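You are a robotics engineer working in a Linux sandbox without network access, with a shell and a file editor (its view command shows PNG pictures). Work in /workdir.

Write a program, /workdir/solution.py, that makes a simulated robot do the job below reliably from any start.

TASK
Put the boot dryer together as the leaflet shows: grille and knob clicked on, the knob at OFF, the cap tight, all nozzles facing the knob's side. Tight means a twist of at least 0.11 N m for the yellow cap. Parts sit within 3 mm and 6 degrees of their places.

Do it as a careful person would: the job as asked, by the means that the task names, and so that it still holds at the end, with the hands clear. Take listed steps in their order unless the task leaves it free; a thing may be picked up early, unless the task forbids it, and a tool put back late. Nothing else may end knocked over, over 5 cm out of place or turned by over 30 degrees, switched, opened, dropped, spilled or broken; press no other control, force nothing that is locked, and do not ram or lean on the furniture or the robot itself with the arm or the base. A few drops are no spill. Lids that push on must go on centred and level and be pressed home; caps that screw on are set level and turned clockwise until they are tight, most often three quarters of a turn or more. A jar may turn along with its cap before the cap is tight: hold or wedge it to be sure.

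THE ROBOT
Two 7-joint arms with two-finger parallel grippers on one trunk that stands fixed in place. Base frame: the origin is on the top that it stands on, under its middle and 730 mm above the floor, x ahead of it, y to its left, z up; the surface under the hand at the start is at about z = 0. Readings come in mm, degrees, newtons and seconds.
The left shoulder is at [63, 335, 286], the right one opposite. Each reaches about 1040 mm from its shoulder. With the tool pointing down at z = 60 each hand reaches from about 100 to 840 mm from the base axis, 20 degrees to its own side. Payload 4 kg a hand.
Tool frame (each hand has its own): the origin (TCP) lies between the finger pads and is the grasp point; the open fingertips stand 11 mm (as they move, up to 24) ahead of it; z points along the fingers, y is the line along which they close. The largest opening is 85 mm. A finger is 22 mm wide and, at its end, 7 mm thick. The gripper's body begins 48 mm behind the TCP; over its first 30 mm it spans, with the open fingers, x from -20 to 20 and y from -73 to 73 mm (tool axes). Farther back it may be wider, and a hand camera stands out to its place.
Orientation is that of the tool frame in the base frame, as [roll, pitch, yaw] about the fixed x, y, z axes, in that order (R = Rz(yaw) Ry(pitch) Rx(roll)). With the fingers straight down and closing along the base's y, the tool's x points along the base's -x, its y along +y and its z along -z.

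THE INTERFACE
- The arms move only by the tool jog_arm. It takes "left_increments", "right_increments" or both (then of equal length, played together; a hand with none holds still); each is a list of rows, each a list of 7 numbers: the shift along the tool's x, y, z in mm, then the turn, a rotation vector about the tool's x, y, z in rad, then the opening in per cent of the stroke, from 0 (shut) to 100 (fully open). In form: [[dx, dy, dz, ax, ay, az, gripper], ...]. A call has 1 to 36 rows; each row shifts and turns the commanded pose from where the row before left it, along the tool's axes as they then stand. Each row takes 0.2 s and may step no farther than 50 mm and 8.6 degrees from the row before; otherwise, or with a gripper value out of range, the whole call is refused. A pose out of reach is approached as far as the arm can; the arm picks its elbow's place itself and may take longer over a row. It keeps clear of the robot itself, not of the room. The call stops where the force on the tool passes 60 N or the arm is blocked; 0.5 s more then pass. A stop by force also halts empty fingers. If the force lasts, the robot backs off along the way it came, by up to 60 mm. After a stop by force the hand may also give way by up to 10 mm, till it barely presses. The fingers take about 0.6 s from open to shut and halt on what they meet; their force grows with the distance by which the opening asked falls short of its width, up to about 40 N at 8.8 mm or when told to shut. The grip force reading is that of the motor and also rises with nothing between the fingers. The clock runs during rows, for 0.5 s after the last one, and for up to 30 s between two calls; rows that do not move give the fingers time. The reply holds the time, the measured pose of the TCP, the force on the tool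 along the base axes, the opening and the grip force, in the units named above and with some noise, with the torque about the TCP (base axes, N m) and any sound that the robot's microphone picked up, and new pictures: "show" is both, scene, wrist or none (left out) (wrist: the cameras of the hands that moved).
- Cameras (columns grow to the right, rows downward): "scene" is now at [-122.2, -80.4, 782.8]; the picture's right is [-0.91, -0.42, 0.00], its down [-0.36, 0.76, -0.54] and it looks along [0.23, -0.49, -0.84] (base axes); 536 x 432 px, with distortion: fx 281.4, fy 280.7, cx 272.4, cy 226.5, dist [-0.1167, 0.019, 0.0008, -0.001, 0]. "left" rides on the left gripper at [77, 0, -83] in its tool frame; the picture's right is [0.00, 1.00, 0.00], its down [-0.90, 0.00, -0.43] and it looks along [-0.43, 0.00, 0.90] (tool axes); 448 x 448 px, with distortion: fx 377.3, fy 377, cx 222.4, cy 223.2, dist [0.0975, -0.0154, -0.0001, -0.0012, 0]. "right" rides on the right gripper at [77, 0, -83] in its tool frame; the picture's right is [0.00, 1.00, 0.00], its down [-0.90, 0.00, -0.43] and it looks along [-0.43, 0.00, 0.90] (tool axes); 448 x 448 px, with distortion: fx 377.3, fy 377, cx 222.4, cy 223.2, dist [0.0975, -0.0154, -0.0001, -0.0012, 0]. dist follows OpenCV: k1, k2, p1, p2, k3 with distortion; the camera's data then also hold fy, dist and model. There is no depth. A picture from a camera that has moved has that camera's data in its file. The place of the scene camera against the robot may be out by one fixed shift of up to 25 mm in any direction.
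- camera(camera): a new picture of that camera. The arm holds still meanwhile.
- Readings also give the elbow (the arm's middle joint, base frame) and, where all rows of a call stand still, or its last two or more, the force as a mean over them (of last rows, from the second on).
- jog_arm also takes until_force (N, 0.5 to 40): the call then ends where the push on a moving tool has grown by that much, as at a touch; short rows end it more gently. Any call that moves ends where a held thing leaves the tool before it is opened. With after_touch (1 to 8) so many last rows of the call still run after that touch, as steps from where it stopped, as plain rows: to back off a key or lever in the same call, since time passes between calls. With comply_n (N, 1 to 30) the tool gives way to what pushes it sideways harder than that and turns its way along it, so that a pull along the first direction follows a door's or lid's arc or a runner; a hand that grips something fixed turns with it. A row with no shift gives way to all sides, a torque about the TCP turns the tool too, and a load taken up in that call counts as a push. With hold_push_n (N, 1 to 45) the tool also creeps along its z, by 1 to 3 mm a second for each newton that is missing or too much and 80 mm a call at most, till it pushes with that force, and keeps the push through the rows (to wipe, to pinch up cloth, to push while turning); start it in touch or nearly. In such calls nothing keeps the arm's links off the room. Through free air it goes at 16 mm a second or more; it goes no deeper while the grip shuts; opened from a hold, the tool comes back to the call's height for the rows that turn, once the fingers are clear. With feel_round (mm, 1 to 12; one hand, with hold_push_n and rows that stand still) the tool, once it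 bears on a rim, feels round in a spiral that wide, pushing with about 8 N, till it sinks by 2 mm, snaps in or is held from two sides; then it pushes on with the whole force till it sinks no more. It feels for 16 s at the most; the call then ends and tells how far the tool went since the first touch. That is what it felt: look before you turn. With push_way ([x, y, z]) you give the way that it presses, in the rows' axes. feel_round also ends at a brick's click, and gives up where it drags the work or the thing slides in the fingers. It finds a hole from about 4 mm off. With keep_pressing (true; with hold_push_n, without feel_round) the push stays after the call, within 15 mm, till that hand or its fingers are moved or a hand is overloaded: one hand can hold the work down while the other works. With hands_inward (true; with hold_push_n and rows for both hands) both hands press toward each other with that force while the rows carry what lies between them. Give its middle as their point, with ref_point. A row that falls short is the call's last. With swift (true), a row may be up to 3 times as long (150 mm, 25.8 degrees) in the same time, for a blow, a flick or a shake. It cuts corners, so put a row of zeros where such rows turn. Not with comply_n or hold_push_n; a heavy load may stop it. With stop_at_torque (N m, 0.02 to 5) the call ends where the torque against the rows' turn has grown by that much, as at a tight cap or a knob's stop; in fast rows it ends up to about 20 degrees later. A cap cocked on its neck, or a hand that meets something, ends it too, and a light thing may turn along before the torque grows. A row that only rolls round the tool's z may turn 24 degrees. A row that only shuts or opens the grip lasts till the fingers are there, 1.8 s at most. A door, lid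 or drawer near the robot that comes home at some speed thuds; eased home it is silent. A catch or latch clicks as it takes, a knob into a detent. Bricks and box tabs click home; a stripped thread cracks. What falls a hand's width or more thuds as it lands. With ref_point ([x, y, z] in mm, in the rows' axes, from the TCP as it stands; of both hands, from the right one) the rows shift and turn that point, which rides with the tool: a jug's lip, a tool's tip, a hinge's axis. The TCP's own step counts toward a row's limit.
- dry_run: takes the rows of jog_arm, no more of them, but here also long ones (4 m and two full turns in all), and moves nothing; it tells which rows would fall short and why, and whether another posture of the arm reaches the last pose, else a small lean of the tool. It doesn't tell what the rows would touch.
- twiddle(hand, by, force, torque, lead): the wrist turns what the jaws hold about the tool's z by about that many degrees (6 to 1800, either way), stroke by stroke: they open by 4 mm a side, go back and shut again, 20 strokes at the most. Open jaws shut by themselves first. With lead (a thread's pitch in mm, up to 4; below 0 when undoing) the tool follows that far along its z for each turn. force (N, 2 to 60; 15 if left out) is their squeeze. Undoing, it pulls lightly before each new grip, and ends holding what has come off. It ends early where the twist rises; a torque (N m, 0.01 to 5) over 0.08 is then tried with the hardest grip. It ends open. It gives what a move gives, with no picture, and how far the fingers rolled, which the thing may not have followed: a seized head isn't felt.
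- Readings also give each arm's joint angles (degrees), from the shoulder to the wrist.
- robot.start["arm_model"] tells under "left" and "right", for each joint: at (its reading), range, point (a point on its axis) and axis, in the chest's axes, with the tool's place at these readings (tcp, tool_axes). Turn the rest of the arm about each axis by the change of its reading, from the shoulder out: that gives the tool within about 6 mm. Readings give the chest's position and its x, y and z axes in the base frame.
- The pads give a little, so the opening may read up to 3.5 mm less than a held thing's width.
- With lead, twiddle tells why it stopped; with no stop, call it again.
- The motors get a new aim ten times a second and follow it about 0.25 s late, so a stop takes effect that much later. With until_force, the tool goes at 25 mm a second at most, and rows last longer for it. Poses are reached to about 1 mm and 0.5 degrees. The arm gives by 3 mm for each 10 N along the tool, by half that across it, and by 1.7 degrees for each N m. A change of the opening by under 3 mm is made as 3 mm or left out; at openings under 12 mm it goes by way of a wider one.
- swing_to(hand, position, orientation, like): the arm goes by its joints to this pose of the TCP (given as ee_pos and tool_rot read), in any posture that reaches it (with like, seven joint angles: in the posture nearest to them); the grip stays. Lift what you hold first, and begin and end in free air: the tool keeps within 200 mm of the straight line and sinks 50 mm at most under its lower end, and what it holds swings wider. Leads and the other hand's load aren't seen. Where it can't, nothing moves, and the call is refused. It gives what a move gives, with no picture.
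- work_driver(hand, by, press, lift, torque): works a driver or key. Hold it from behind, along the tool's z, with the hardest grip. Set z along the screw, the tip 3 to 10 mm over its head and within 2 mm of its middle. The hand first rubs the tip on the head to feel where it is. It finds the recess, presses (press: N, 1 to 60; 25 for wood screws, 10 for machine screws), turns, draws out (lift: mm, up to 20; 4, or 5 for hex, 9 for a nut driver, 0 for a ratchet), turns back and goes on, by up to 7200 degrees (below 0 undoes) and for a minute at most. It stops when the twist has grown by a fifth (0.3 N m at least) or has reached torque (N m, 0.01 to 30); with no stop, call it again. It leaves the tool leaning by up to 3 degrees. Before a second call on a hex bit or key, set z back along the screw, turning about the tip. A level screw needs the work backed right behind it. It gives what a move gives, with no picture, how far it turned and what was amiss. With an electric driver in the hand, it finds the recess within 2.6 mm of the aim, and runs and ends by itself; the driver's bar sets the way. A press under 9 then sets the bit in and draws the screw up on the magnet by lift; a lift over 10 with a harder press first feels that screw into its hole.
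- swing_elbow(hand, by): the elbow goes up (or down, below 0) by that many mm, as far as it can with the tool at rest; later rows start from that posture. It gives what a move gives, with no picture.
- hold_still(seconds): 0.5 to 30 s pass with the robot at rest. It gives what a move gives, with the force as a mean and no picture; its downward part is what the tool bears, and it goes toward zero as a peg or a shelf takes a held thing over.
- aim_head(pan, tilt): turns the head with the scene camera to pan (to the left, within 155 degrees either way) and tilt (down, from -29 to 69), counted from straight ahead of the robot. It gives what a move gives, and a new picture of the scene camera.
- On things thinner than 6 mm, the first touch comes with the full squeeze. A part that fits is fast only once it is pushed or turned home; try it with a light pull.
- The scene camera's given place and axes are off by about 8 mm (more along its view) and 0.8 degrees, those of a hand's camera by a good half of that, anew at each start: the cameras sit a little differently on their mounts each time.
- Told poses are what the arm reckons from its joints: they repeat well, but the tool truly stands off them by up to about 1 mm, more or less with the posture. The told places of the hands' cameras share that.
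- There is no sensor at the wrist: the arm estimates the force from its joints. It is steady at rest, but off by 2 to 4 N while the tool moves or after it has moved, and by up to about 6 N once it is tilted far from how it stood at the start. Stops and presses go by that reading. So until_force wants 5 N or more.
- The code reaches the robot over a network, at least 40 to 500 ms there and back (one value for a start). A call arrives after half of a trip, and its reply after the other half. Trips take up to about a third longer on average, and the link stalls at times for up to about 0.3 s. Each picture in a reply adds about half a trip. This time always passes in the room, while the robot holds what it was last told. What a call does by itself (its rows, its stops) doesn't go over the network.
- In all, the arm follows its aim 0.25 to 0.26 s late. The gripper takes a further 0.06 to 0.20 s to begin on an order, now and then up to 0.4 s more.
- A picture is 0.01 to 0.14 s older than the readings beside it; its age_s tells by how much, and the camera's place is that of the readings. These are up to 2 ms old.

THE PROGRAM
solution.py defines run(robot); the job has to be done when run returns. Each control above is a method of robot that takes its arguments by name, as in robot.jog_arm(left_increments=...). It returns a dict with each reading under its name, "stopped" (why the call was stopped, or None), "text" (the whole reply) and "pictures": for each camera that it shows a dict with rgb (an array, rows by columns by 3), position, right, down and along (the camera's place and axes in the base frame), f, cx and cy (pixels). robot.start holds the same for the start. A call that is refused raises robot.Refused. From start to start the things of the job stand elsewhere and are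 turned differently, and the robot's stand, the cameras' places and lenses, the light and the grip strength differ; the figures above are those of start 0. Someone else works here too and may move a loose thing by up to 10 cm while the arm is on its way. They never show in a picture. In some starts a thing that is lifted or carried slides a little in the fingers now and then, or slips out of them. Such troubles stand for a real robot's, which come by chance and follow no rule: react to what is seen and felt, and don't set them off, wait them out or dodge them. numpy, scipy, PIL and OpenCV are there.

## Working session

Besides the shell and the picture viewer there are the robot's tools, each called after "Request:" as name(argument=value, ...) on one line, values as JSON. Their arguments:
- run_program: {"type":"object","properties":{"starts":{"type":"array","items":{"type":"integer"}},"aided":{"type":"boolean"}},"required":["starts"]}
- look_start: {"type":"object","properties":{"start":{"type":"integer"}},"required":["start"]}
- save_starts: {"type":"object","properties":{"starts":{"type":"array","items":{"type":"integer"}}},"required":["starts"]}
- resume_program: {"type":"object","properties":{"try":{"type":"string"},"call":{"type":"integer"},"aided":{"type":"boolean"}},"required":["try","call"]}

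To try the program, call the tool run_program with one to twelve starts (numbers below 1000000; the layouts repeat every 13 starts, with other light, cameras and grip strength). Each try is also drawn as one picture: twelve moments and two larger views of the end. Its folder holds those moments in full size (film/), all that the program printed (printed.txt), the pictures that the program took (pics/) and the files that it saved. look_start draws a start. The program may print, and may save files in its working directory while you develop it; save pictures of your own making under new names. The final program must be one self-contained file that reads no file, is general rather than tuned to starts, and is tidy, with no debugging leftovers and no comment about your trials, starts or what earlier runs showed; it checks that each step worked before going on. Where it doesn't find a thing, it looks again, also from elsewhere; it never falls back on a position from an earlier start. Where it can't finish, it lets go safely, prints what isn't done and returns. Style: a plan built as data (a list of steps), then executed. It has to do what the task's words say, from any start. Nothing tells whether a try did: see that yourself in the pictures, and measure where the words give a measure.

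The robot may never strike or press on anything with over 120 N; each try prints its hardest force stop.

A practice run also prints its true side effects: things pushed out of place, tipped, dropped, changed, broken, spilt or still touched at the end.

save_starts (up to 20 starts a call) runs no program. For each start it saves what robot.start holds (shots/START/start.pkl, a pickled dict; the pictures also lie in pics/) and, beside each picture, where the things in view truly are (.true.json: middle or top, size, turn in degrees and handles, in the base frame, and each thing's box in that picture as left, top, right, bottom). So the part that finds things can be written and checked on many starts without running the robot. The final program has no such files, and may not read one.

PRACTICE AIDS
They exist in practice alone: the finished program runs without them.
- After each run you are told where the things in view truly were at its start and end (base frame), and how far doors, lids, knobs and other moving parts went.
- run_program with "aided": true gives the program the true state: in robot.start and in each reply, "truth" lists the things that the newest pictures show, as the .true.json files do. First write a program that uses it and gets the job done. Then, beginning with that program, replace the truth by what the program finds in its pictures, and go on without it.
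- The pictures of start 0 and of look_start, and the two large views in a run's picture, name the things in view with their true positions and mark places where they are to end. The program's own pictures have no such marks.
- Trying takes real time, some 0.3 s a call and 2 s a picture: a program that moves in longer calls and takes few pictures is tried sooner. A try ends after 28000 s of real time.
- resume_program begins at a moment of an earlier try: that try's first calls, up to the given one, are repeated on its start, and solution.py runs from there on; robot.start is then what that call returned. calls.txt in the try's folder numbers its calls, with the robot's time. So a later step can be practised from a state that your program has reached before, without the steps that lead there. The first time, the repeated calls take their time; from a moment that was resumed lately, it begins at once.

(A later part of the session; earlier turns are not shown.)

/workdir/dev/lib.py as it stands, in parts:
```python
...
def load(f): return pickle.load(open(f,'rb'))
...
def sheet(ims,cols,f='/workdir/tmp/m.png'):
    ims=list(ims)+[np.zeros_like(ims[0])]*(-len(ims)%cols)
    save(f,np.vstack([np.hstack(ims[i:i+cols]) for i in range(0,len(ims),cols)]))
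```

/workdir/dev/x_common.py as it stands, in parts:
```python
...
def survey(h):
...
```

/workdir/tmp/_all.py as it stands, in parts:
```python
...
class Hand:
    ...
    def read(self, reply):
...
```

Request:
run_program(starts=[15,16,17,18], aided=true)

```text
start 15: the program ran to its end; ended at 61 s after 19 calls; force stops 0; side effects: none; picture: runs/012_start15/film.png
truly, at the start (base frame, mm): fan housing middle [213.0, -571.0, 38.0], turned 86.0 degrees; air duct middle [286.0, -939.0, 51.0], turned 107.0 degrees; air duct middle [209.0, -962.0, 51.0], turned 107.0 degrees; air duct middle [265.0, -870.0, 51.0], turned 107.0 degrees; air duct middle [188.0, -893.0, 51.0], turned 107.0 degrees; air duct middle [244.0, -801.0, 51.0], turned 107.0 degrees; air duct middle [167.0, -824.0, 51.0], turned 107.0 degrees; orange boot nozzle middle [227.0, -355.0, 56.0], turned 97.0 degrees; blue shoe nozzle middle [195.0, -291.0, 59.0], turned 97.0 degrees; orange boot nozzle middle [210.0, -221.0, 56.0], turned 97.0 degrees; blue shoe nozzle middle [178.0, -156.0, 59.0], turned 97.0 degrees; white filter middle [378.0, -871.0, 8.0], turned 84.0 degrees; green scent capsule middle [422.0, -453.0, 21.0], turned 102.0 degrees; blue grille middle [378.0, -775.0, 12.0], turned 85.0 degrees; yellow cap middle [332.0, -324.0, 13.0], turned 99.0 degrees; timer knob middle [366.0, -199.0, 9.0], turned 167.0 degrees
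truly, at the end (base frame, mm): fan housing middle [213.0, -571.0, 38.0], turned 86.0 degrees; air duct middle [286.0, -939.0, 51.0], turned 107.0 degrees; air duct middle [209.0, -962.0, 51.0], turned 107.0 degrees; air duct middle [265.0, -870.0, 51.0], turned 107.0 degrees; air duct middle [188.0, -893.0, 51.0], turned 107.0 degrees; air duct middle [244.0, -801.0, 51.0], turned 107.0 degrees; air duct middle [167.0, -824.0, 51.0], turned 107.0 degrees; orange boot nozzle middle [227.0, -355.0, 56.0], turned 97.0 degrees; blue shoe nozzle middle [195.0, -291.0, 59.0], turned 97.0 degrees; orange boot nozzle middle [210.0, -221.0, 56.0], turned 97.0 degrees; blue shoe nozzle middle [178.0, -156.0, 59.0], turned 97.0 degrees; green scent capsule middle [422.0, -453.0, 21.0], turned 102.0 degrees; yellow cap middle [332.0, -324.0, 13.0], turned 99.0 degrees; timer knob middle [366.0, -199.0, 9.0], turned 167.0 degrees; duct holder middle [226.0, -881.0, 13.0], turned 107.0 degrees; nozzle holder middle [191.0, -257.0, 13.0], turned 97.0 degrees
housing [ 213.  -571.4    0.7    0.    -0.    -4.3] mount [-2.7  4.9 -7.6 -1.7 -0.6  0.4] (np.float64(0.8108904498829432), 1762)
16
calls 19 cpu 1

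start 16: the program ran to its end; ended at 58 s after 18 calls; force stops 0; side effects: none; picture: runs/012_start16/film.png
truly, at the start (base frame, mm): fan housing middle [214.0, -599.0, 38.0], turned 75.0 degrees; air duct middle [236.0, -994.0, 51.0], turned 91.0 degrees; air duct middle [156.0, -995.0, 51.0], turned 91.0 degrees; air duct middle [236.0, -922.0, 51.0], turned 91.0 degrees; air duct middle [156.0, -923.0, 51.0], turned 91.0 degrees; air duct middle [235.0, -850.0, 51.0], turned 91.0 degrees; air duct middle [155.0, -851.0, 51.0], turned 91.0 degrees; orange boot nozzle middle [190.0, -335.0, 56.0], turned 74.0 degrees; blue shoe nozzle middle [187.0, -263.0, 59.0], turned 74.0 degrees; orange boot nozzle middle [228.0, -204.0, 56.0], turned 74.0 degrees; blue shoe nozzle middle [224.0, -132.0, 59.0], turned 74.0 degrees; white filter middle [370.0, -988.0, 8.0], turned 102.0 degrees; green scent capsule middle [322.0, -326.0, 21.0], turned 112.0 degrees; blue grille middle [346.0, -848.0, 12.0], turned 89.0 degrees; yellow cap middle [382.0, -247.0, 13.0], turned 96.0 degrees; timer knob middle [340.0, -187.0, 9.0], turned 116.0 degrees
truly, at the end (base frame, mm): fan housing middle [214.0, -599.0, 38.0], turned 75.0 degrees; air duct middle [236.0, -994.0, 51.0], turned 91.0 degrees; air duct middle [156.0, -995.0, 51.0], turned 91.0 degrees; air duct middle [236.0, -922.0, 51.0], turned 91.0 degrees; air duct middle [156.0, -923.0, 51.0], turned 91.0 degrees; air duct middle [235.0, -850.0, 51.0], turned 91.0 degrees; air duct middle [155.0, -851.0, 51.0], turned 91.0 degrees; orange boot nozzle middle [190.0, -335.0, 56.0], turned 74.0 degrees; blue shoe nozzle middle [187.0, -263.0, 59.0], turned 74.0 degrees; orange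 boot nozzle middle [228.0, -204.0, 56.0], turned 74.0 degrees; blue shoe nozzle middle [224.0, -132.0, 59.0], turned 74.0 degrees; white filter middle [370.0, -988.0, 8.0], turned 102.0 degrees; green scent capsule middle [322.0, -326.0, 21.0], turned 112.0 degrees; yellow cap middle [382.0, -247.0, 13.0], turned 96.0 degrees; timer knob middle [340.0, -187.0, 9.0], turned 116.0 degrees; duct holder middle [196.0, -922.0, 13.0], turned 91.0 degrees
housing [ 214.5 -598.7   -0.8    0.    -0.   -14.7] mount [ 0.2  0.6 -3.3  0.   2.9 -0.2] (np.float64(0.8167455581745254), 1694)
16
calls 18 cpu 1

start 17: the program ran to its end; ended at 58 s after 18 calls; force stops 0; side effects: none; picture: runs/012_start17/film.png
truly, at the start (base frame, mm): fan housing middle [212.0, -582.0, 38.0], turned 100.0 degrees; air duct middle [270.0, -961.0, 51.0], turned 108.0 degrees; air duct middle [194.0, -985.0, 51.0], turned 108.0 degrees; air duct middle [248.0, -892.0, 51.0], turned 108.0 degrees; air duct middle [172.0, -917.0, 51.0], turned 108.0 degrees; air duct middle [226.0, -824.0, 51.0], turned 108.0 degrees; air duct middle [150.0, -848.0, 51.0], turned 108.0 degrees; orange boot nozzle middle [230.0, -354.0, 56.0], turned 95.0 degrees; blue shoe nozzle middle [200.0, -288.0, 59.0], turned 95.0 degrees; orange boot nozzle middle [217.0, -218.0, 56.0], turned 95.0 degrees; blue shoe nozzle middle [188.0, -153.0, 59.0], turned 95.0 degrees; white filter middle [383.0, -936.0, 8.0], turned 120.0 degrees; green scent capsule middle [368.0, -390.0, 21.0], turned 94.0 degrees; blue grille middle [389.0, -795.0, 12.0], turned 65.0 degrees; yellow cap middle [309.0, -267.0, 13.0], turned 60.0 degrees; timer knob middle [295.0, -171.0, 9.0], turned 161.0 degrees
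truly, at the end (base frame, mm): fan housing middle [212.0, -582.0, 38.0], turned 100.0 degrees; air duct middle [270.0, -961.0, 51.0], turned 108.0 degrees; air duct middle [194.0, -985.0, 51.0], turned 108.0 degrees; air duct middle [248.0, -892.0, 51.0], turned 108.0 degrees; air duct middle [172.0, -917.0, 51.0], turned 108.0 degrees; air duct middle [226.0, -824.0, 51.0], turned 108.0 degrees; air duct middle [150.0, -848.0, 51.0], turned 108.0 degrees; orange boot nozzle middle [230.0, -354.0, 56.0], turned 95.0 degrees; blue shoe nozzle middle [200.0, -288.0, 59.0], turned 95.0 degrees; orange boot nozzle middle [217.0, -218.0, 56.0], turned 95.0 degrees; blue shoe nozzle middle [188.0, -153.0, 59.0], turned 95.0 degrees; green scent capsule middle [368.0, -390.0, 21.0], turned 94.0 degrees; yellow cap middle [309.0, -267.0, 13.0], turned 60.0 degrees; timer knob middle [295.0, -171.0, 9.0], turned 161.0 degrees; duct holder middle [210.0, -904.0, 13.0], turned 108.0 degrees; nozzle holder middle [197.0, -254.0, 13.0], turned 95.0 degrees
housing [ 211.5 -581.9    1.5    0.     0.     9.9] mount [-1.8  2.9  0.3  5.3 -1.6 -1.5] (np.float64(0.9016490368128064), 1727)
16
calls 18 cpu 1

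start 18: the program ran to its end; ended at 63 s after 19 calls; force stops 0; side effects: none; picture: runs/012_start18/film.png
truly, at the start (base frame, mm): fan housing middle [194.0, -614.0, 38.0], turned 92.0 degrees; air duct middle [267.0, -998.0, 51.0], turned 95.0 degrees; air duct middle [188.0, -1005.0, 51.0], turned 95.0 degrees; air duct middle [261.0, -926.0, 51.0], turned 95.0 degrees; air duct middle [181.0, -933.0, 51.0], turned 95.0 degrees; air duct middle [255.0, -854.0, 51.0], turned 95.0 degrees; air duct middle [175.0, -861.0, 51.0], turned 95.0 degrees; orange boot nozzle middle [212.0, -368.0, 56.0], turned 96.0 degrees; blue shoe nozzle middle [182.0, -303.0, 59.0], turned 96.0 degrees; orange boot nozzle middle [197.0, -233.0, 56.0], turned 96.0 degrees; blue shoe nozzle middle [167.0, -168.0, 59.0], turned 96.0 degrees; white filter middle [372.0, -938.0, 8.0], turned 84.0 degrees; green scent capsule middle [325.0, -415.0, 21.0], turned 117.0 degrees; blue grille middle [400.0, -748.0, 12.0], turned 87.0 degrees; yellow cap middle [301.0, -288.0, 13.0], turned 94.0 degrees; timer knob middle [351.0, -172.0, 9.0], turned 147.0 degrees
truly, at the end (base frame, mm): fan housing middle [194.0, -614.0, 38.0], turned 92.0 degrees; air duct middle [267.0, -998.0, 51.0], turned 95.0 degrees; air duct middle [188.0, -1005.0, 51.0], turned 95.0 degrees; air duct middle [261.0, -926.0, 51.0], turned 95.0 degrees; air duct middle [181.0, -933.0, 51.0], turned 95.0 degrees; air duct middle [255.0, -854.0, 51.0], turned 95.0 degrees; air duct middle [175.0, -861.0, 51.0], turned 95.0 degrees; orange boot nozzle middle [212.0, -368.0, 56.0], turned 96.0 degrees; blue shoe nozzle middle [182.0, -303.0, 59.0], turned 96.0 degrees; orange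 boot nozzle middle [197.0, -233.0, 56.0], turned 96.0 degrees; blue shoe nozzle middle [167.0, -168.0, 59.0], turned 96.0 degrees; green scent capsule middle [325.0, -415.0, 21.0], turned 117.0 degrees; blue grille middle [400.0, -748.0, 12.0], turned 87.0 degrees; yellow cap middle [301.0, -288.0, 13.0], turned 94.0 degrees; timer knob middle [351.0, -172.0, 9.0], turned 147.0 degrees; duct holder middle [221.0, -930.0, 13.0], turned 95.0 degrees
housing [ 194.1 -615.    -0.6   -0.    -0.     1.6] mount [-1.4 -0.8 -9.6 -0.3 -1.5 -0.5] (np.float64(0.8750871945975716), 1749)
16
calls 19 cpu 1
```

Request:
run_program(starts=[13,14,19,20,21,22,23,24,25], aided=true)

```text
start 13: the program ran to its end; ended at 54 s after 18 calls; force stops 0; side effects: none; picture: runs/013_start13/film.png
truly, at the start (base frame, mm): fan housing middle [219.0, -591.0, 38.0], turned 109.0 degrees; air duct middle [202.0, -1001.0, 51.0], turned 88.0 degrees; air duct middle [284.0, -931.0, 51.0], turned 88.0 degrees; air duct middle [204.0, -929.0, 51.0], turned 88.0 degrees; air duct middle [286.0, -860.0, 51.0], turned 88.0 degrees; air duct middle [206.0, -857.0, 51.0], turned 88.0 degrees; orange boot nozzle middle [191.0, -306.0, 56.0], turned 85.0 degrees; blue shoe nozzle middle [175.0, -236.0, 59.0], turned 85.0 degrees; orange boot nozzle middle [204.0, -170.0, 56.0], turned 85.0 degrees; blue shoe nozzle middle [187.0, -100.0, 59.0], turned 85.0 degrees; white filter middle [402.0, -954.0, 8.0], turned 96.0 degrees; green scent capsule middle [409.0, -394.0, 21.0], turned 61.0 degrees; blue grille middle [387.0, -856.0, 12.0], turned 97.0 degrees; yellow cap middle [286.0, -351.0, 13.0], turned 116.0 degrees; timer knob middle [293.0, -214.0, 9.0],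 turned 169.0 degrees; leaflet middle [-84.0, -789.0, 133.0], turned 76.0 degrees
truly, at the end (base frame, mm): fan housing middle [219.0, -591.0, 38.0], turned 109.0 degrees; air duct middle [281.0, -1003.0, 51.0], turned 88.0 degrees; air duct middle [202.0, -1001.0, 51.0], turned 88.0 degrees; air duct middle [284.0, -931.0, 51.0], turned 88.0 degrees; air duct middle [204.0, -929.0, 51.0], turned 88.0 degrees; air duct middle [286.0, -860.0, 51.0], turned 88.0 degrees; air duct middle [206.0, -857.0, 51.0], turned 88.0 degrees; orange boot nozzle middle [191.0, -306.0, 56.0], turned 85.0 degrees; blue shoe nozzle middle [175.0, -236.0, 59.0], turned 85.0 degrees; orange boot nozzle middle [204.0, -170.0, 56.0], turned 85.0 degrees; blue shoe nozzle middle [187.0, -100.0, 59.0], turned 85.0 degrees; green scent capsule middle [409.0, -394.0, 21.0], turned 61.0 degrees; yellow cap middle [286.0, -351.0, 13.0], turned 116.0 degrees; timer knob middle [293.0, -214.0, 9.0], turned 169.0 degrees; duct holder middle [244.0, -930.0, 13.0], turned 88.0 degrees; leaflet middle [-84.0, -789.0, 133.0], turned 76.0 degrees
housing [ 219.4 -592.7   -1.7   -0.    -0.    19.2] mount [ 1.1 -7.  -0.9 -1.  -9.   1.9] (np.float64(0.8927218324112518), 1722)
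16
calls 18 cpu 1

start 14: the program ran to its end; ended at 61 s after 19 calls; force stops 0; side effects: none; picture: runs/013_start14/film.png
truly, at the start (base frame, mm): fan housing middle [213.0, -505.0, 38.0], turned 87.0 degrees; air duct middle [231.0, -874.0, 51.0], turned 95.0 degrees; air duct middle [151.0, -882.0, 51.0], turned 95.0 degrees; air duct middle [224.0, -803.0, 51.0], turned 95.0 degrees; air duct middle [144.0, -810.0, 51.0], turned 95.0 degrees; air duct middle [217.0, -731.0, 51.0], turned 95.0 degrees; air duct middle [138.0, -738.0, 51.0], turned 95.0 degrees; orange boot nozzle middle [209.0, -216.0, 56.0], turned 109.0 degrees; blue shoe nozzle middle [165.0, -159.0, 59.0], turned 109.0 degrees; orange boot nozzle middle [164.0, -88.0, 56.0], turned 109.0 degrees; blue shoe nozzle middle [120.0, -31.0, 59.0], turned 109.0 degrees; white filter middle [337.0, -795.0, 8.0], turned 74.0 degrees; green scent capsule middle [420.0, -315.0, 21.0], turned 116.0 degrees; blue grille middle [386.0, -686.0, 12.0], turned 74.0 degrees; yellow cap middle [275.0, -136.0, 13.0], turned 80.0 degrees; timer knob middle [353.0, -100.0, 9.0], turned 129.0 degrees
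truly, at the end (base frame, mm): fan housing middle [213.0, -505.0, 38.0], turned 87.0 degrees; air duct middle [231.0, -874.0, 51.0], turned 95.0 degrees; air duct middle [151.0, -882.0, 51.0], turned 95.0 degrees; air duct middle [224.0, -803.0, 51.0], turned 95.0 degrees; air duct middle [144.0, -810.0, 51.0], turned 95.0 degrees; air duct middle [138.0, -738.0, 51.0], turned 95.0 degrees; orange boot nozzle middle [209.0, -216.0, 56.0], turned 109.0 degrees; blue shoe nozzle middle [165.0, -159.0, 59.0], turned 109.0 degrees; orange boot nozzle middle [164.0, -88.0, 56.0], turned 109.0 degrees; blue shoe nozzle middle [120.0, -31.0, 59.0], turned 109.0 degrees; green scent capsule middle [420.0, -315.0, 21.0], turned 116.0 degrees; blue grille middle [386.0, -686.0, 12.0], turned 74.0 degrees; yellow cap middle [275.0, -136.0, 13.0], turned 80.0 degrees; timer knob middle [353.0, -100.0, 9.0], turned 129.0 degrees; duct holder middle [184.0, -806.0, 13.0], turned 95.0 degrees; red side board middle [390.0, 170.0, 43.0], turned 90.0 degrees
housing [ 212.4 -505.6    0.6   -0.    -0.    -3. ] mount [-2.3  0.3 -1.8  1.3 -4.  -5.3] (np.float64(0.8369876666592325), 1715)
16
calls 19 cpu 1

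start 19: the program ran to its end; ended at 57 s after 19 calls; force stops 0; side effects: none; picture: runs/013_start19/film.png
truly, at the start (base frame, mm): fan housing middle [197.0, -613.0, 38.0], turned 95.0 degrees; air duct middle [186.0, -1008.0, 51.0], turned 90.0 degrees; air duct middle [106.0, -1009.0, 51.0], turned 90.0 degrees; air duct middle [186.0, -936.0, 51.0], turned 90.0 degrees; air duct middle [106.0, -937.0, 51.0], turned 90.0 degrees; air duct middle [185.0, -864.0, 51.0], turned 90.0 degrees; air duct middle [105.0, -865.0, 51.0], turned 90.0 degrees; orange boot nozzle middle [194.0, -341.0, 56.0], turned 65.0 degrees; blue shoe nozzle middle [202.0, -269.0, 59.0], turned 65.0 degrees; orange boot nozzle middle [252.0, -218.0, 56.0], turned 65.0 degrees; blue shoe nozzle middle [260.0, -146.0, 59.0], turned 65.0 degrees; white filter middle [306.0, -883.0, 8.0], turned 103.0 degrees; green scent capsule middle [373.0, -353.0, 21.0], turned 66.0 degrees; blue grille middle [402.0, -759.0, 12.0], turned 91.0 degrees; yellow cap middle [359.0, -243.0, 13.0], turned 118.0 degrees; timer knob middle [396.0, -168.0, 9.0], turned 125.0 degrees
truly, at the end (base frame, mm): fan housing middle [197.0, -613.0, 38.0], turned 95.0 degrees; air duct middle [186.0, -1008.0, 51.0], turned 90.0 degrees; air duct middle [106.0, -1009.0, 51.0], turned 90.0 degrees; air duct middle [186.0, -936.0, 51.0], turned 90.0 degrees; air duct middle [106.0, -937.0, 51.0], turned 90.0 degrees; air duct middle [185.0, -864.0, 51.0], turned 90.0 degrees; air duct middle [105.0, -865.0, 51.0], turned 90.0 degrees; orange boot nozzle middle [194.0, -341.0, 56.0], turned 65.0 degrees; blue shoe nozzle middle [202.0, -269.0, 59.0], turned 65.0 degrees; orange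 boot nozzle middle [252.0, -218.0, 56.0], turned 65.0 degrees; blue shoe nozzle middle [260.0, -146.0, 59.0], turned 65.0 degrees; white filter middle [306.0, -883.0, 8.0], turned 103.0 degrees; green scent capsule middle [373.0, -353.0, 21.0], turned 66.0 degrees; yellow cap middle [359.0, -243.0, 13.0], turned 118.0 degrees; timer knob middle [396.0, -168.0, 9.0], turned 125.0 degrees; duct holder middle [146.0, -937.0, 13.0], turned 90.0 degrees
housing [ 196.9 -612.8   -0.5    0.    -0.     4.6] mount [3.3 1.6 3.5 0.5 1.3 0.6] (np.float64(0.8753770040154709), 1737)
16
calls 19 cpu 1

start 20: the program ran to its end; ended at 57 s after 18 calls; force stops 0; side effects: none; picture: runs/013_start20/film.png
truly, at the start (base frame, mm): fan housing middle [233.0, -481.0, 38.0], turned 85.0 degrees; air duct middle [285.0, -844.0, 51.0], turned 102.0 degrees; air duct middle [206.0, -861.0, 51.0], turned 102.0 degrees; air duct middle [270.0, -774.0, 51.0], turned 102.0 degrees; air duct middle [192.0, -790.0, 51.0], turned 102.0 degrees; air duct middle [255.0, -703.0, 51.0], turned 102.0 degrees; air duct middle [177.0, -720.0, 51.0], turned 102.0 degrees; orange boot nozzle middle [199.0, -245.0, 56.0], turned 93.0 degrees; blue shoe nozzle middle [172.0, -178.0, 59.0], turned 93.0 degrees; orange boot nozzle middle [192.0, -109.0, 56.0], turned 93.0 degrees; blue shoe nozzle middle [166.0, -42.0, 59.0], turned 93.0 degrees; white filter middle [406.0, -878.0, 8.0], turned 89.0 degrees; green scent capsule middle [381.0, -350.0, 21.0], turned 106.0 degrees; blue grille middle [375.0, -747.0, 12.0], turned 90.0 degrees; yellow cap middle [336.0, -252.0, 13.0], turned 123.0 degrees; timer knob middle [274.0, -31.0, 9.0], turned 163.0 degrees
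truly, at the end (base frame, mm): fan housing middle [233.0, -481.0, 38.0], turned 85.0 degrees; air duct middle [285.0, -844.0, 51.0], turned 102.0 degrees; air duct middle [206.0, -861.0, 51.0], turned 102.0 degrees; air duct middle [192.0, -790.0, 51.0], turned 102.0 degrees; air duct middle [177.0, -720.0, 51.0], turned 102.0 degrees; orange boot nozzle middle [199.0, -245.0, 56.0], turned 93.0 degrees; blue shoe nozzle middle [172.0, -178.0, 59.0], turned 93.0 degrees; orange boot nozzle middle [192.0, -109.0, 56.0], turned 93.0 degrees; blue shoe nozzle middle [166.0, -42.0, 59.0], turned 93.0 degrees; green scent capsule middle [381.0, -350.0, 21.0], turned 106.0 degrees; yellow cap middle [336.0, -252.0, 13.0], turned 123.0 degrees; timer knob middle [274.0, -31.0, 9.0], turned 163.0 degrees; duct holder middle [231.0, -782.0, 13.0], turned 102.0 degrees; red side board middle [390.0, 170.0, 43.0], turned 90.0 degrees; red side board middle [336.0, 170.0, 43.0], turned 90.0 degrees; divider middle [282.0, 170.0, 43.0], turned 90.0 degrees
housing [ 232.8 -480.5    0.9   -0.     0.    -4.6] mount [ 0.4 -2.  -0.3  4.1  4.1  4. ] (np.float64(0.8324375175761781), 1716)
16
calls 18 cpu 1

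start 21: the program ran to its end; ended at 54 s after 19 calls; force stops 0; side effects: none; picture: runs/013_start21/film.png
truly, at the start (base frame, mm): fan housing middle [252.0, -486.0, 38.0], turned 92.0 degrees; air duct middle [203.0, -897.0, 51.0], turned 101.0 degrees; air duct middle [267.0, -811.0, 51.0], turned 101.0 degrees; air duct middle [188.0, -827.0, 51.0], turned 101.0 degrees; air duct middle [253.0, -740.0, 51.0], turned 101.0 degrees; air duct middle [174.0, -756.0, 51.0], turned 101.0 degrees; orange boot nozzle middle [243.0, -204.0, 56.0], turned 102.0 degrees; blue shoe nozzle middle [205.0, -143.0, 59.0], turned 102.0 degrees; orange boot nozzle middle [213.0, -71.0, 56.0], turned 102.0 degrees; blue shoe nozzle middle [176.0, -10.0, 59.0], turned 102.0 degrees; white filter middle [400.0, -874.0, 8.0], turned 93.0 degrees; green scent capsule middle [418.0, -243.0, 21.0], turned 83.0 degrees; blue grille middle [393.0, -713.0, 12.0], turned 88.0 degrees; yellow cap middle [329.0, -144.0, 13.0], turned 77.0 degrees; timer knob middle [361.0, -56.0, 9.0], turned 142.0 degrees; leaflet middle [-74.0, -696.0, 133.0], turned 84.0 degrees
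truly, at the end (base frame, mm): fan housing middle [252.0, -486.0, 38.0], turned 92.0 degrees; air duct middle [281.0, -881.0, 51.0], turned 101.0 degrees; air duct middle [203.0, -897.0, 51.0], turned 101.0 degrees; air duct middle [188.0, -827.0, 51.0], turned 101.0 degrees; air duct middle [174.0, -756.0, 51.0], turned 101.0 degrees; orange boot nozzle middle [243.0, -204.0, 56.0], turned 102.0 degrees; blue shoe nozzle middle [205.0, -143.0, 59.0], turned 102.0 degrees; orange boot nozzle middle [213.0, -71.0, 56.0], turned 102.0 degrees; blue shoe nozzle middle [176.0, -10.0, 59.0], turned 102.0 degrees; green scent capsule middle [418.0, -243.0, 21.0], turned 83.0 degrees; yellow cap middle [329.0, -144.0, 13.0], turned 77.0 degrees; timer knob middle [361.0, -56.0, 9.0], turned 142.0 degrees; duct holder middle [228.0, -819.0, 13.0], turned 101.0 degrees; red side board middle [390.0, 170.0, 43.0], turned 90.0 degrees; red side board middle [336.0, 170.0, 43.0], turned 90.0 degrees; divider middle [282.0, 170.0, 43.0], turned 90.0 degrees
housing [ 251.5 -485.8    0.5    0.    -0.     2. ] mount [ 3.1  4.  -6.4  2.5  2.6 -5.2] (np.float64(0.9014592021248342), 1590)
16
calls 19 cpu 1

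start 22: the program ran to its end; ended at 62 s after 18 calls; force stops 0; side effects: none; picture: runs/013_start22/film.png
truly, at the start (base frame, mm): fan housing middle [180.0, -582.0, 38.0], turned 96.0 degrees; air duct middle [218.0, -983.0, 51.0], turned 92.0 degrees; air duct middle [138.0, -985.0, 51.0], turned 92.0 degrees; air duct middle [216.0, -911.0, 51.0], turned 92.0 degrees; air duct middle [136.0, -913.0, 51.0], turned 92.0 degrees; air duct middle [214.0, -839.0, 51.0], turned 92.0 degrees; air duct middle [134.0, -841.0, 51.0], turned 92.0 degrees; orange boot nozzle middle [254.0, -353.0, 56.0], turned 106.0 degrees; blue shoe nozzle middle [214.0, -294.0, 59.0], turned 106.0 degrees; orange boot nozzle middle [217.0, -222.0, 56.0], turned 106.0 degrees; blue shoe nozzle middle [176.0, -163.0, 59.0], turned 106.0 degrees; green scent capsule middle [378.0, -345.0, 21.0], turned 109.0 degrees; blue grille middle [380.0, -712.0, 12.0], turned 59.0 degrees; yellow cap middle [402.0, -233.0, 13.0], turned 106.0 degrees; timer knob middle [387.0, -149.0, 9.0], turned 161.0 degrees; leaflet middle [-87.0, -768.0, 133.0], turned 96.0 degrees
truly, at the end (base frame, mm): fan housing middle [180.0, -582.0, 38.0], turned 96.0 degrees; air duct middle [218.0, -983.0, 51.0], turned 92.0 degrees; air duct middle [138.0, -985.0, 51.0], turned 92.0 degrees; air duct middle [216.0, -911.0, 51.0], turned 92.0 degrees; air duct middle [136.0, -913.0, 51.0], turned 92.0 degrees; air duct middle [214.0, -839.0, 51.0], turned 92.0 degrees; air duct middle [134.0, -841.0, 51.0], turned 92.0 degrees; orange boot nozzle middle [254.0, -353.0, 56.0], turned 106.0 degrees; blue shoe nozzle middle [214.0, -294.0, 59.0], turned 106.0 degrees; orange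 boot nozzle middle [217.0, -222.0, 56.0], turned 106.0 degrees; blue shoe nozzle middle [176.0, -163.0, 59.0], turned 106.0 degrees; green scent capsule middle [378.0, -345.0, 21.0], turned 109.0 degrees; blue grille middle [380.0, -712.0, 12.0], turned 59.0 degrees; yellow cap middle [402.0, -233.0, 13.0], turned 106.0 degrees; timer knob middle [387.0, -149.0, 9.0], turned 161.0 degrees; duct holder middle [176.0, -912.0, 13.0], turned 92.0 degrees
housing [ 179.2 -581.7    0.8    0.    -0.     6.4] mount [-1.5  4.7 -1.2  1.6  0.4  1.1] (np.float64(0.8192482517126864), 1716)
16
calls 18 cpu 1

start 23: the program ran to its end; ended at 57 s after 18 calls; force stops 0; side effects: none; picture: runs/013_start23/film.png
truly, at the start (base frame, mm): fan housing middle [208.0, -573.0, 38.0], turned 104.0 degrees; air duct middle [241.0, -1000.0, 51.0], turned 79.0 degrees; air duct middle [162.0, -986.0, 51.0], turned 79.0 degrees; air duct middle [254.0, -930.0, 51.0], turned 79.0 degrees; air duct middle [176.0, -915.0, 51.0], turned 79.0 degrees; air duct middle [267.0, -859.0, 51.0], turned 79.0 degrees; air duct middle [189.0, -844.0, 51.0], turned 79.0 degrees; orange boot nozzle middle [279.0, -326.0, 56.0], turned 97.0 degrees; blue shoe nozzle middle [249.0, -261.0, 59.0], turned 97.0 degrees; orange boot nozzle middle [264.0, -191.0, 56.0], turned 97.0 degrees; blue shoe nozzle middle [233.0, -126.0, 59.0], turned 97.0 degrees; white filter middle [389.0, -988.0, 8.0], turned 85.0 degrees; green scent capsule middle [413.0, -427.0, 21.0], turned 126.0 degrees; blue grille middle [384.0, -850.0, 12.0], turned 113.0 degrees; yellow cap middle [381.0, -321.0, 13.0], turned 72.0 degrees; timer knob middle [345.0, -124.0, 9.0], turned 144.0 degrees
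truly, at the end (base frame, mm): fan housing middle [208.0, -573.0, 38.0], turned 104.0 degrees; air duct middle [241.0, -1000.0, 51.0], turned 79.0 degrees; air duct middle [162.0, -986.0, 51.0], turned 79.0 degrees; air duct middle [254.0, -930.0, 51.0], turned 79.0 degrees; air duct middle [176.0, -915.0, 51.0], turned 79.0 degrees; air duct middle [267.0, -859.0, 51.0], turned 79.0 degrees; air duct middle [189.0, -844.0, 51.0], turned 79.0 degrees; orange boot nozzle middle [279.0, -326.0, 56.0], turned 97.0 degrees; blue shoe nozzle middle [249.0, -261.0, 59.0], turned 97.0 degrees; orange boot nozzle middle [264.0, -191.0, 56.0], turned 97.0 degrees; blue shoe nozzle middle [233.0, -126.0, 59.0], turned 97.0 degrees; green scent capsule middle [413.0, -427.0, 21.0], turned 126.0 degrees; yellow cap middle [381.0, -321.0, 13.0], turned 72.0 degrees; timer knob middle [345.0, -124.0, 9.0], turned 144.0 degrees; duct holder middle [215.0, -922.0, 13.0], turned 79.0 degrees; leaflet middle [-75.0, -804.0, 133.0], turned 91.0 degrees
housing [ 208.3 -572.7    1.4    0.    -0.    14. ] mount [-4.5 -2.8  1.8 -1.5 -0.8 -2.4] (np.float64(0.8792064317053476), 1777)
16
calls 18 cpu 1

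start 24: the program ran to its end; ended at 56 s after 19 calls; force stops 0; side effects: none; picture: runs/013_start24/film.png
truly, at the start (base frame, mm): fan housing middle [210.0, -481.0, 38.0], turned 92.0 degrees; air duct middle [276.0, -858.0, 51.0], turned 91.0 degrees; air duct middle [196.0, -859.0, 51.0], turned 91.0 degrees; air duct middle [275.0, -786.0, 51.0], turned 91.0 degrees; air duct middle [195.0, -787.0, 51.0], turned 91.0 degrees; air duct middle [274.0, -714.0, 51.0], turned 91.0 degrees; air duct middle [194.0, -715.0, 51.0], turned 91.0 degrees; orange boot nozzle middle [278.0, -247.0, 56.0], turned 103.0 degrees; blue shoe nozzle middle [241.0, -186.0, 59.0], turned 103.0 degrees; orange boot nozzle middle [248.0, -115.0, 56.0], turned 103.0 degrees; blue shoe nozzle middle [211.0, -53.0, 59.0], turned 103.0 degrees; white filter middle [368.0, -771.0, 8.0], turned 89.0 degrees; green scent capsule middle [408.0, -289.0, 21.0], turned 104.0 degrees; blue grille middle [377.0, -645.0, 12.0], turned 86.0 degrees; yellow cap middle [406.0, -172.0, 13.0], turned 114.0 degrees; timer knob middle [340.0, -49.0, 9.0], turned 140.0 degrees
truly, at the end (base frame, mm): fan housing middle [210.0, -481.0, 38.0], turned 92.0 degrees; air duct middle [276.0, -858.0, 51.0], turned 91.0 degrees; air duct middle [196.0, -859.0, 51.0], turned 91.0 degrees; air duct middle [195.0, -787.0, 51.0], turned 91.0 degrees; air duct middle [194.0, -715.0, 51.0], turned 91.0 degrees; orange boot nozzle middle [278.0, -247.0, 56.0], turned 103.0 degrees; blue shoe nozzle middle [241.0, -186.0, 59.0], turned 103.0 degrees; orange boot nozzle middle [248.0, -115.0, 56.0], turned 103.0 degrees; blue shoe nozzle middle [211.0, -53.0, 59.0], turned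 103.0 degrees; green scent capsule middle [408.0, -289.0, 21.0], turned 104.0 degrees; blue grille middle [377.0, -645.0, 12.0], turned 86.0 degrees; yellow cap middle [406.0, -172.0, 13.0], turned 114.0 degrees; timer knob middle [340.0, -49.0, 9.0], turned 140.0 degrees; duct holder middle [235.0, -787.0, 13.0], turned 91.0 degrees; red side board middle [390.0, 170.0, 43.0], turned 90.0 degrees; red side board middle [336.0, 170.0, 43.0], turned 90.0 degrees
housing [ 210.8 -480.8   -0.3   -0.    -0.     2. ] mount [ 3.5  3.3 -5.6  1.2  2.9  3.9] (np.float64(0.8641650978281595), 1683)
16
calls 19 cpu 1

start 25: the program ran to its end; ended at 57 s after 19 calls; force stops 0; side effects: none; picture: runs/013_start25/film.png
truly, at the start (base frame, mm): fan housing middle [193.0, -609.0, 38.0], turned 97.0 degrees; air duct middle [208.0, -991.0, 51.0], turned 93.0 degrees; air duct middle [128.0, -996.0, 51.0], turned 93.0 degrees; air duct middle [204.0, -919.0, 51.0], turned 93.0 degrees; air duct middle [124.0, -924.0, 51.0], turned 93.0 degrees; air duct middle [200.0, -848.0, 51.0], turned 93.0 degrees; air duct middle [120.0, -852.0, 51.0], turned 93.0 degrees; orange boot nozzle middle [274.0, -363.0, 56.0], turned 93.0 degrees; blue shoe nozzle middle [247.0, -296.0, 59.0], turned 93.0 degrees; orange boot nozzle middle [267.0, -227.0, 56.0], turned 93.0 degrees; blue shoe nozzle middle [241.0, -160.0, 59.0], turned 93.0 degrees; white filter middle [398.0, -865.0, 8.0], turned 93.0 degrees; green scent capsule middle [388.0, -441.0, 21.0], turned 105.0 degrees; blue grille middle [387.0, -755.0, 12.0], turned 96.0 degrees; yellow cap middle [356.0, -258.0, 13.0], turned 123.0 degrees; timer knob middle [375.0, -140.0, 9.0], turned 156.0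 degrees
truly, at the end (base frame, mm): fan housing middle [193.0, -609.0, 38.0], turned 97.0 degrees; air duct middle [208.0, -991.0, 51.0], turned 93.0 degrees; air duct middle [128.0, -996.0, 51.0], turned 93.0 degrees; air duct middle [204.0, -919.0, 51.0], turned 93.0 degrees; air duct middle [124.0, -924.0, 51.0], turned 93.0 degrees; air duct middle [200.0, -848.0, 51.0], turned 93.0 degrees; air duct middle [120.0, -852.0, 51.0], turned 93.0 degrees; orange boot nozzle middle [274.0, -363.0, 56.0], turned 93.0 degrees; blue shoe nozzle middle [247.0, -296.0, 59.0], turned 93.0 degrees; orange boot nozzle middle [267.0, -227.0, 56.0], turned 93.0 degrees; blue shoe nozzle middle [241.0, -160.0, 59.0], turned 93.0 degrees; green scent capsule middle [388.0, -441.0, 21.0], turned 105.0 degrees; yellow cap middle [356.0, -258.0, 13.0], turned 123.0 degrees; timer knob middle [375.0, -140.0, 9.0], turned 156.0 degrees; duct holder middle [164.0, -922.0, 13.0], turned 93.0 degrees; nozzle holder middle [246.0, -262.0, 13.0], turned 93.0 degrees
housing [ 193.  -609.9    0.2   -0.    -0.     7.6] mount [ 1.3  1.2 -6.8  1.5  0.1  2.1] (np.float64(0.8205884425959084), 1744)
16
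calls 19 cpu 1
```

```bash
cd /workdir; cat > tmp/a.py <<'E'
exec(open('/workdir/dev/lib.py').read())
ims=[]
for f in sorted(glob.glob('runs/01[23]_start*/rec.pkl'),key=lambda f:int(f.split('start')[1].split('/')[0])):
  st,log=load(f)
  P=[r for n,k,r in log if isinstance(r,dict) and r.get('pictures')]
  ims+=[cv2.resize(P[i]['pictures']['right']['rgb'],None,fx=.55,fy=.55,interpolation=cv2.INTER_AREA) for i in (0,2,4)]
sheet(ims[:36],6)
E
python3 tmp/a.py
```

```text
(no output)
```

View /workdir/tmp/m.png

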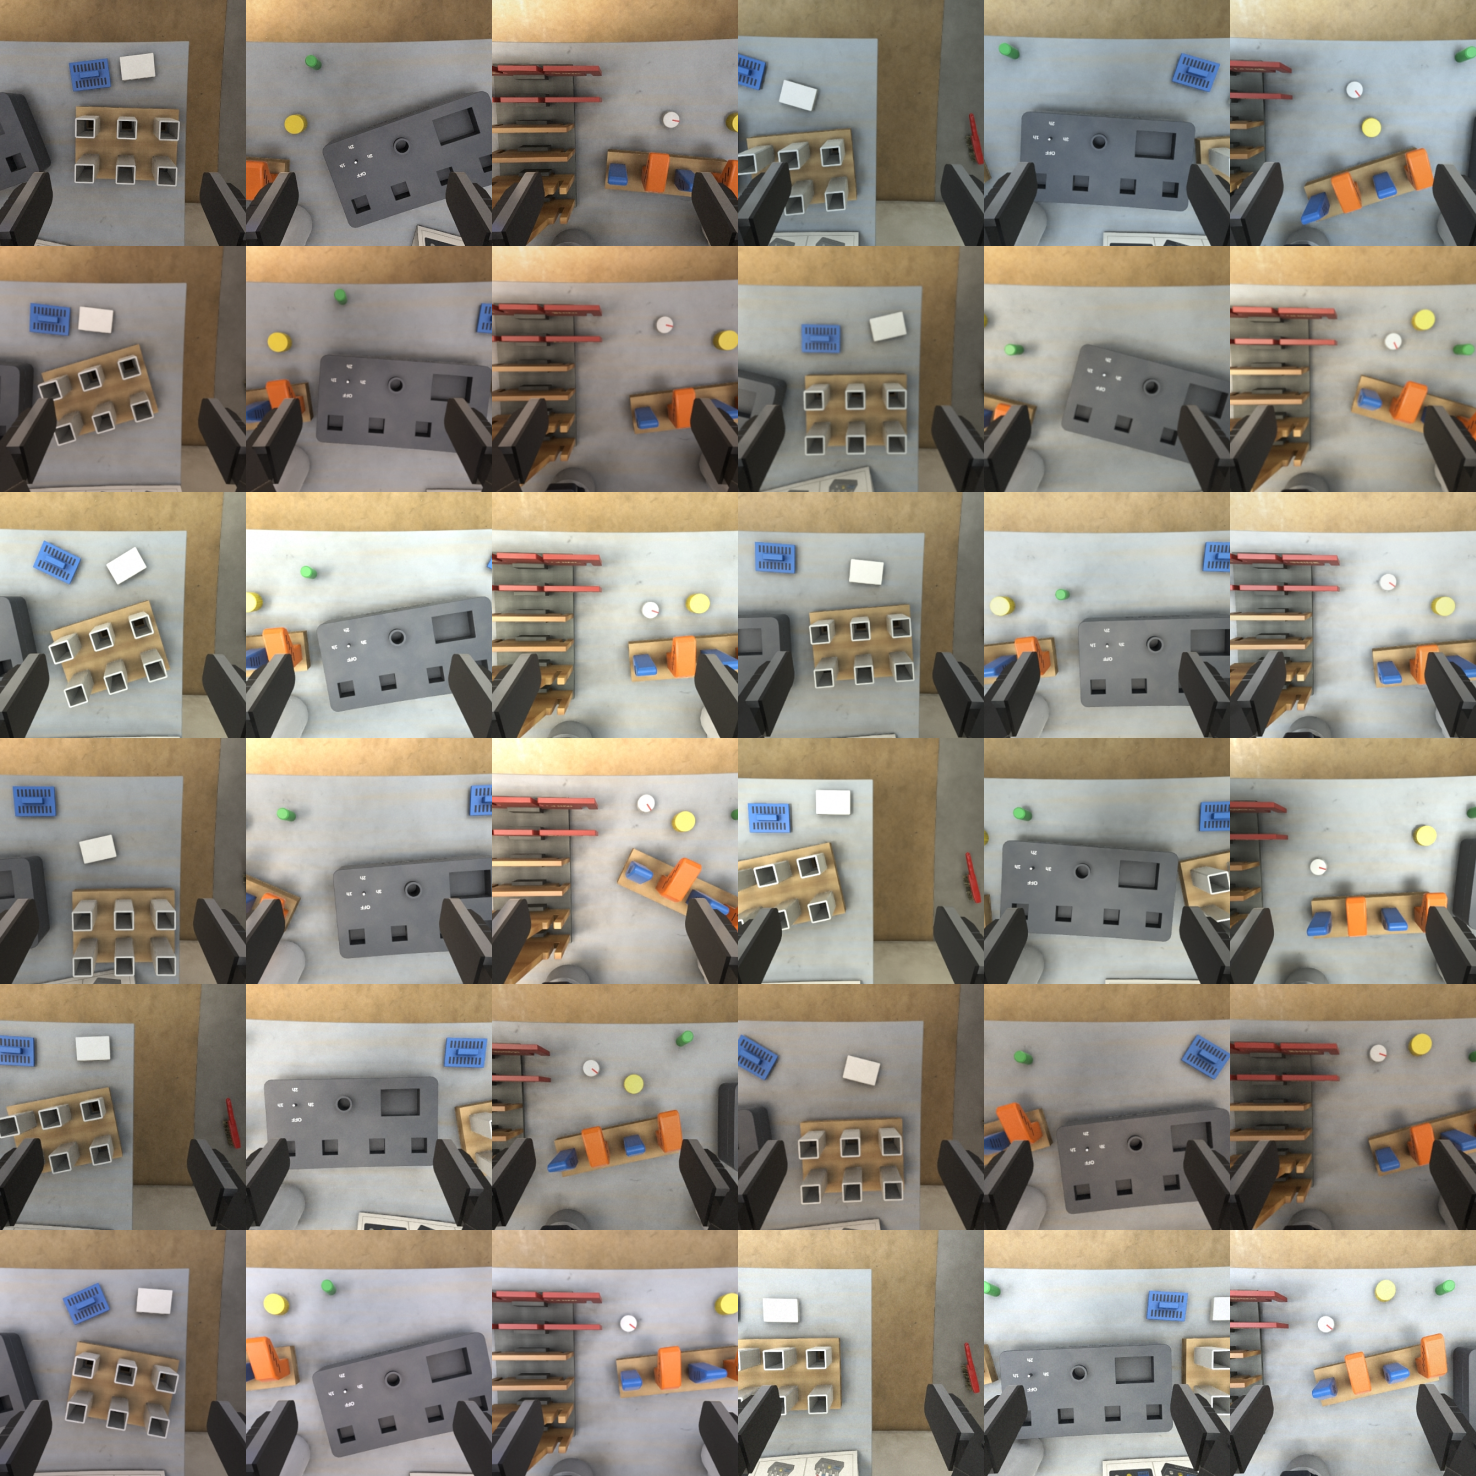

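```bash
cd /workdir
ls runs/009_start0/*.pkl runs/007_start0/*.pkl runs/005_start0/*.pkl | xargs -n1 basename | tr '\n' ' '; python3 -c "
import pickle
d=pickle.load(open('runs/009_start0/'+sorted(__import__('os').listdir('runs/009_start0'))[0],'rb')) if 0 else None
import glob
f=sorted(glob.glob('runs/009_start0/*.pkl'))[0]; d=pickle.load(open(f,'rb')); print(f,type(d),[ (type(x), list(x)[:12] if isinstance(x,dict) else '') for x in d] if not isinstance(d,dict) else d.keys())
st=pickle.load(open('shots/0/start.pkl','rb')); print(st['arm_model']['right']['range'])
for i in range(13):
    st=pickle.load(open('shots/%d/start.pkl'%i,'rb')); print(st['right_joint angles'],st['right_ee_pos'],st['left_ee_pos'])
"; sed -n 1,60p dev/e2.py
```

```text
cap_a.pkl cap_b.pkl caps_a.pkl caps_b.pkl duct_a.pkl duct_b.pkl filter_a.pkl filter_b.pkl grille_a.pkl grille_b.pkl h_0.pkl h_1.pkl h_2.pkl h_all.pkl h_all2.pkl h_o0.pkl h_o1.pkl h_o2.pkl h_sock.pkl knob_a.pkl knob_b.pkl leaf_a.pkl leaf_b.pkl noz_a.pkl noz_b.pkl noz_c.pkl noz_d.pkl duct_a.pkl duct_b.pkl filter_a.pkl filter_b.pkl grille_a.pkl grille_b.pkl leaf_a.pkl leaf_b.pkl noz_a.pkl noz_b.pkl noz_c.pkl ov_0.pkl ov_1.pkl ov_2.pkl blue_grip.pkl blue_hand.pkl blue_pre.pkl blue_s1.pkl blue_s2.pkl blue_u.pkl duct_grip.pkl duct_hand.pkl duct_pre.pkl duct_s1.pkl duct_s2.pkl duct_u.pkl fing_0.pkl fing_100.pkl fing_40.pkl fing_70.pkl grille_grip.pkl grille_hand.pkl grille_pre.pkl grille_s1.pkl grille_s2.pkl grille_u.pkl knob_grip.pkl knob_hand.pkl knob_pre.pkl knob_s1.pkl knob_s2.pkl knob_u.pkl orange_grip.pkl orange_hand.pkl orange_pre.pkl orange_s1.pkl orange_s2.pkl orange_u.pkl runs/009_start0/blue_grip.pkl <class 'dict'> dict_keys(['pic', 'truth', 'reading'])
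[[-175.0, 175.0], [-126.0, 126.0], [-175.0, 175.0], [2.0, 145.0], [-175.0, 175.0], [-117.0, 117.0], [-175.0, 175.0]]
[-78.9, 23.4, 16.4, 80.2, -6.6, 77.3, -84.6] [64.5, -802.4, 292.0] [542.9, -22.6, 295.5]
[-3.1, 6.5, 32.8, 93.1, -3.6, 81.5, -143.8] [365.3, -517.5, 347.1] [458.6, -30.6, 373.4]
[48.9, 18.2, 93.1, 91.6, -18.2, 89.5, -135.5] [387.7, -450.4, 369.1] [459.7, -11.5, 373.5]
[-27.8, 23.7, 14.7, 83.6, -6.1, 73.5, -137.0] [433.0, -615.3, 271.0] [457.4, -47.9, 373.6]
[-26.2, 22.9, 16.5, 83.2, -6.6, 74.9, -136.6] [431.0, -611.2, 279.9] [459.6, -14.5, 372.9]
[-84.4, 4.5, 6.0, 92.0, -0.4, 83.4, -89.6] [61.5, -676.7, 360.1] [543.7, -11.5, 280.2]
[-17.4, 14.4, 28.5, 79.0, -6.8, 88.3, -134.8] [386.6, -586.4, 373.1] [541.9, -39.3, 300.3]
[-82.1, 4.5, 8.6, 92.1, -0.7, 83.5, -89.3] [62.3, -676.6, 359.9] [457.2, -53.0, 363.2]
[-0.9, 26.5, 37.1, 81.2, -16.1, 77.7, -141.5] [495.2, -525.3, 281.8] [539.4, -64.3, 298.3]
[26.3, 14.6, 60.3, 85.6, -12.7, 87.1, -146.3] [428.7, -457.2, 365.1] [451.8, -85.6, 264.3]
[-8.7, 18.7, 31.7, 83.6, -9.8, 80.4, -139.3] [434.6, -554.5, 320.6] [368.6, -73.5, 326.1]
[-84.1, 25.3, 8.0, 85.7, -3.7, 69.2, -87.3] [66.2, -804.1, 244.2] [458.4, -34.1, 373.6]
[21.7, 11.2, 56.1, 86.9, -9.3, 86.8, -145.6] [406.8, -477.4, 369.7] [459.7, -2.8, 373.1]
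def grip(d,g,h='right'):
    d.grip[h]=g; d.last=d.r.jog_arm(**{h+'_increments':[[0,0,0,0,0,0,g]]*2}); print('grip',g,d.last[h+'_gripper_width'],d.last[h+'_grip_force'])
def run(robot):
    d=Dev(robot)
    th=things(robot.start)
    T={}
    for t in th: T.setdefault(t['name'],t)
    for i in range(6):
        r=robot.jog_arm(right_increments=[[0,0,0,0,0,0,100]],show='wrist') if i<3 else robot.hold_still(seconds=.5)
        print(r['right_ee_pos'],r['right_tool_rot'],r['right_ft_force'],r['pictures']['right']['position'] if i<3 else robot.camera(camera='right')['pictures']['right']['position'])
    go(d,[380,-600,200],down(0))
    for g in(100,70,55,40,0):
        d.move([380,-600,36],g=g)
        d.move([380,-600,0],until_force=6,step=2)
        r=robot.hold_still(seconds=.5);print('touch',g,r['right_gripper_width'],r['right_ee_pos'],r['right_ft_force']); d.last=r
        d.move([380,-600,36])
    d.move([380,-600,200],g=100)
    for g in(100,70,40,0):
        grip(d,g); d.snap('fing_%d'%g)
    p,R=view_pose([400,-330,210],230,60,90)
    go(d,p,R,'left')
    def show(nm,tilt,zc):
        go(d,[400,-330,zc],tilted(0,tilt)); d.snap(nm+'_hand'); d.snap(nm+'_s1','left')
        go(d,[400,-330,zc],tilted(90,tilt)); d.snap(nm+'_s2','left')
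        go(d,[400,-360,210],tilted(90,-85+tilt)); d.snap(nm+'_u','left')
    def trip(nm,c,yaw,tilt,g,zc):
        R=tilted(yaw,tilt); c=np.array(c,float)
        go(d,[c[0],c[1],200],R); grip(d,g); d.move(c); d.snap(nm+'_pre'); grip(d,0); d.snap(nm+'_grip')
        d.move(c+[0,0,30],step=5); print(d.last['right_ft_force']); d.move([c[0],c[1],200])
        show(nm,tilt,zc)
        go(d,[c[0],c[1],200],R); d.move(c+[0,0,35]); d.move(c,until_force=10,step=3); grip(d,g); d.move([c[0],c[1],200])
    k=T['timer knob']['centre']; trip('knob',[k[0],k[1],28],0,0,70,235)
    k=T['yellow cap']['centre']; trip('cap',[k[0],k[1],30],0,0,70,235) if 0 else None
    k=T['blue grille']['centre']; trip('grille',[k[0],k[1],35],-83,0,35,235)
    trip('duct',[286,-860,92],-2,0,65,260)
    trip('blue',[175,-236,90],-5,30,65,260)
    trip('orange',[185,-168,90],-5,30,65,260)
```

```bash
cd /workdir && cat > tmp/a.py <<'E'
exec(open('/workdir/dev/lib.py').read())
ims=[]
for n in ['blue','orange','grille','duct']:
  for s in ['s1','s2','u']:
    d=load('runs/009_start0/%s_%s.pkl'%(n,s)); ims.append(d['pic']['rgb'][60:420,44:404])
sheet(ims,6)
E
python3 tmp/a.py
```

```text
(no output)
```

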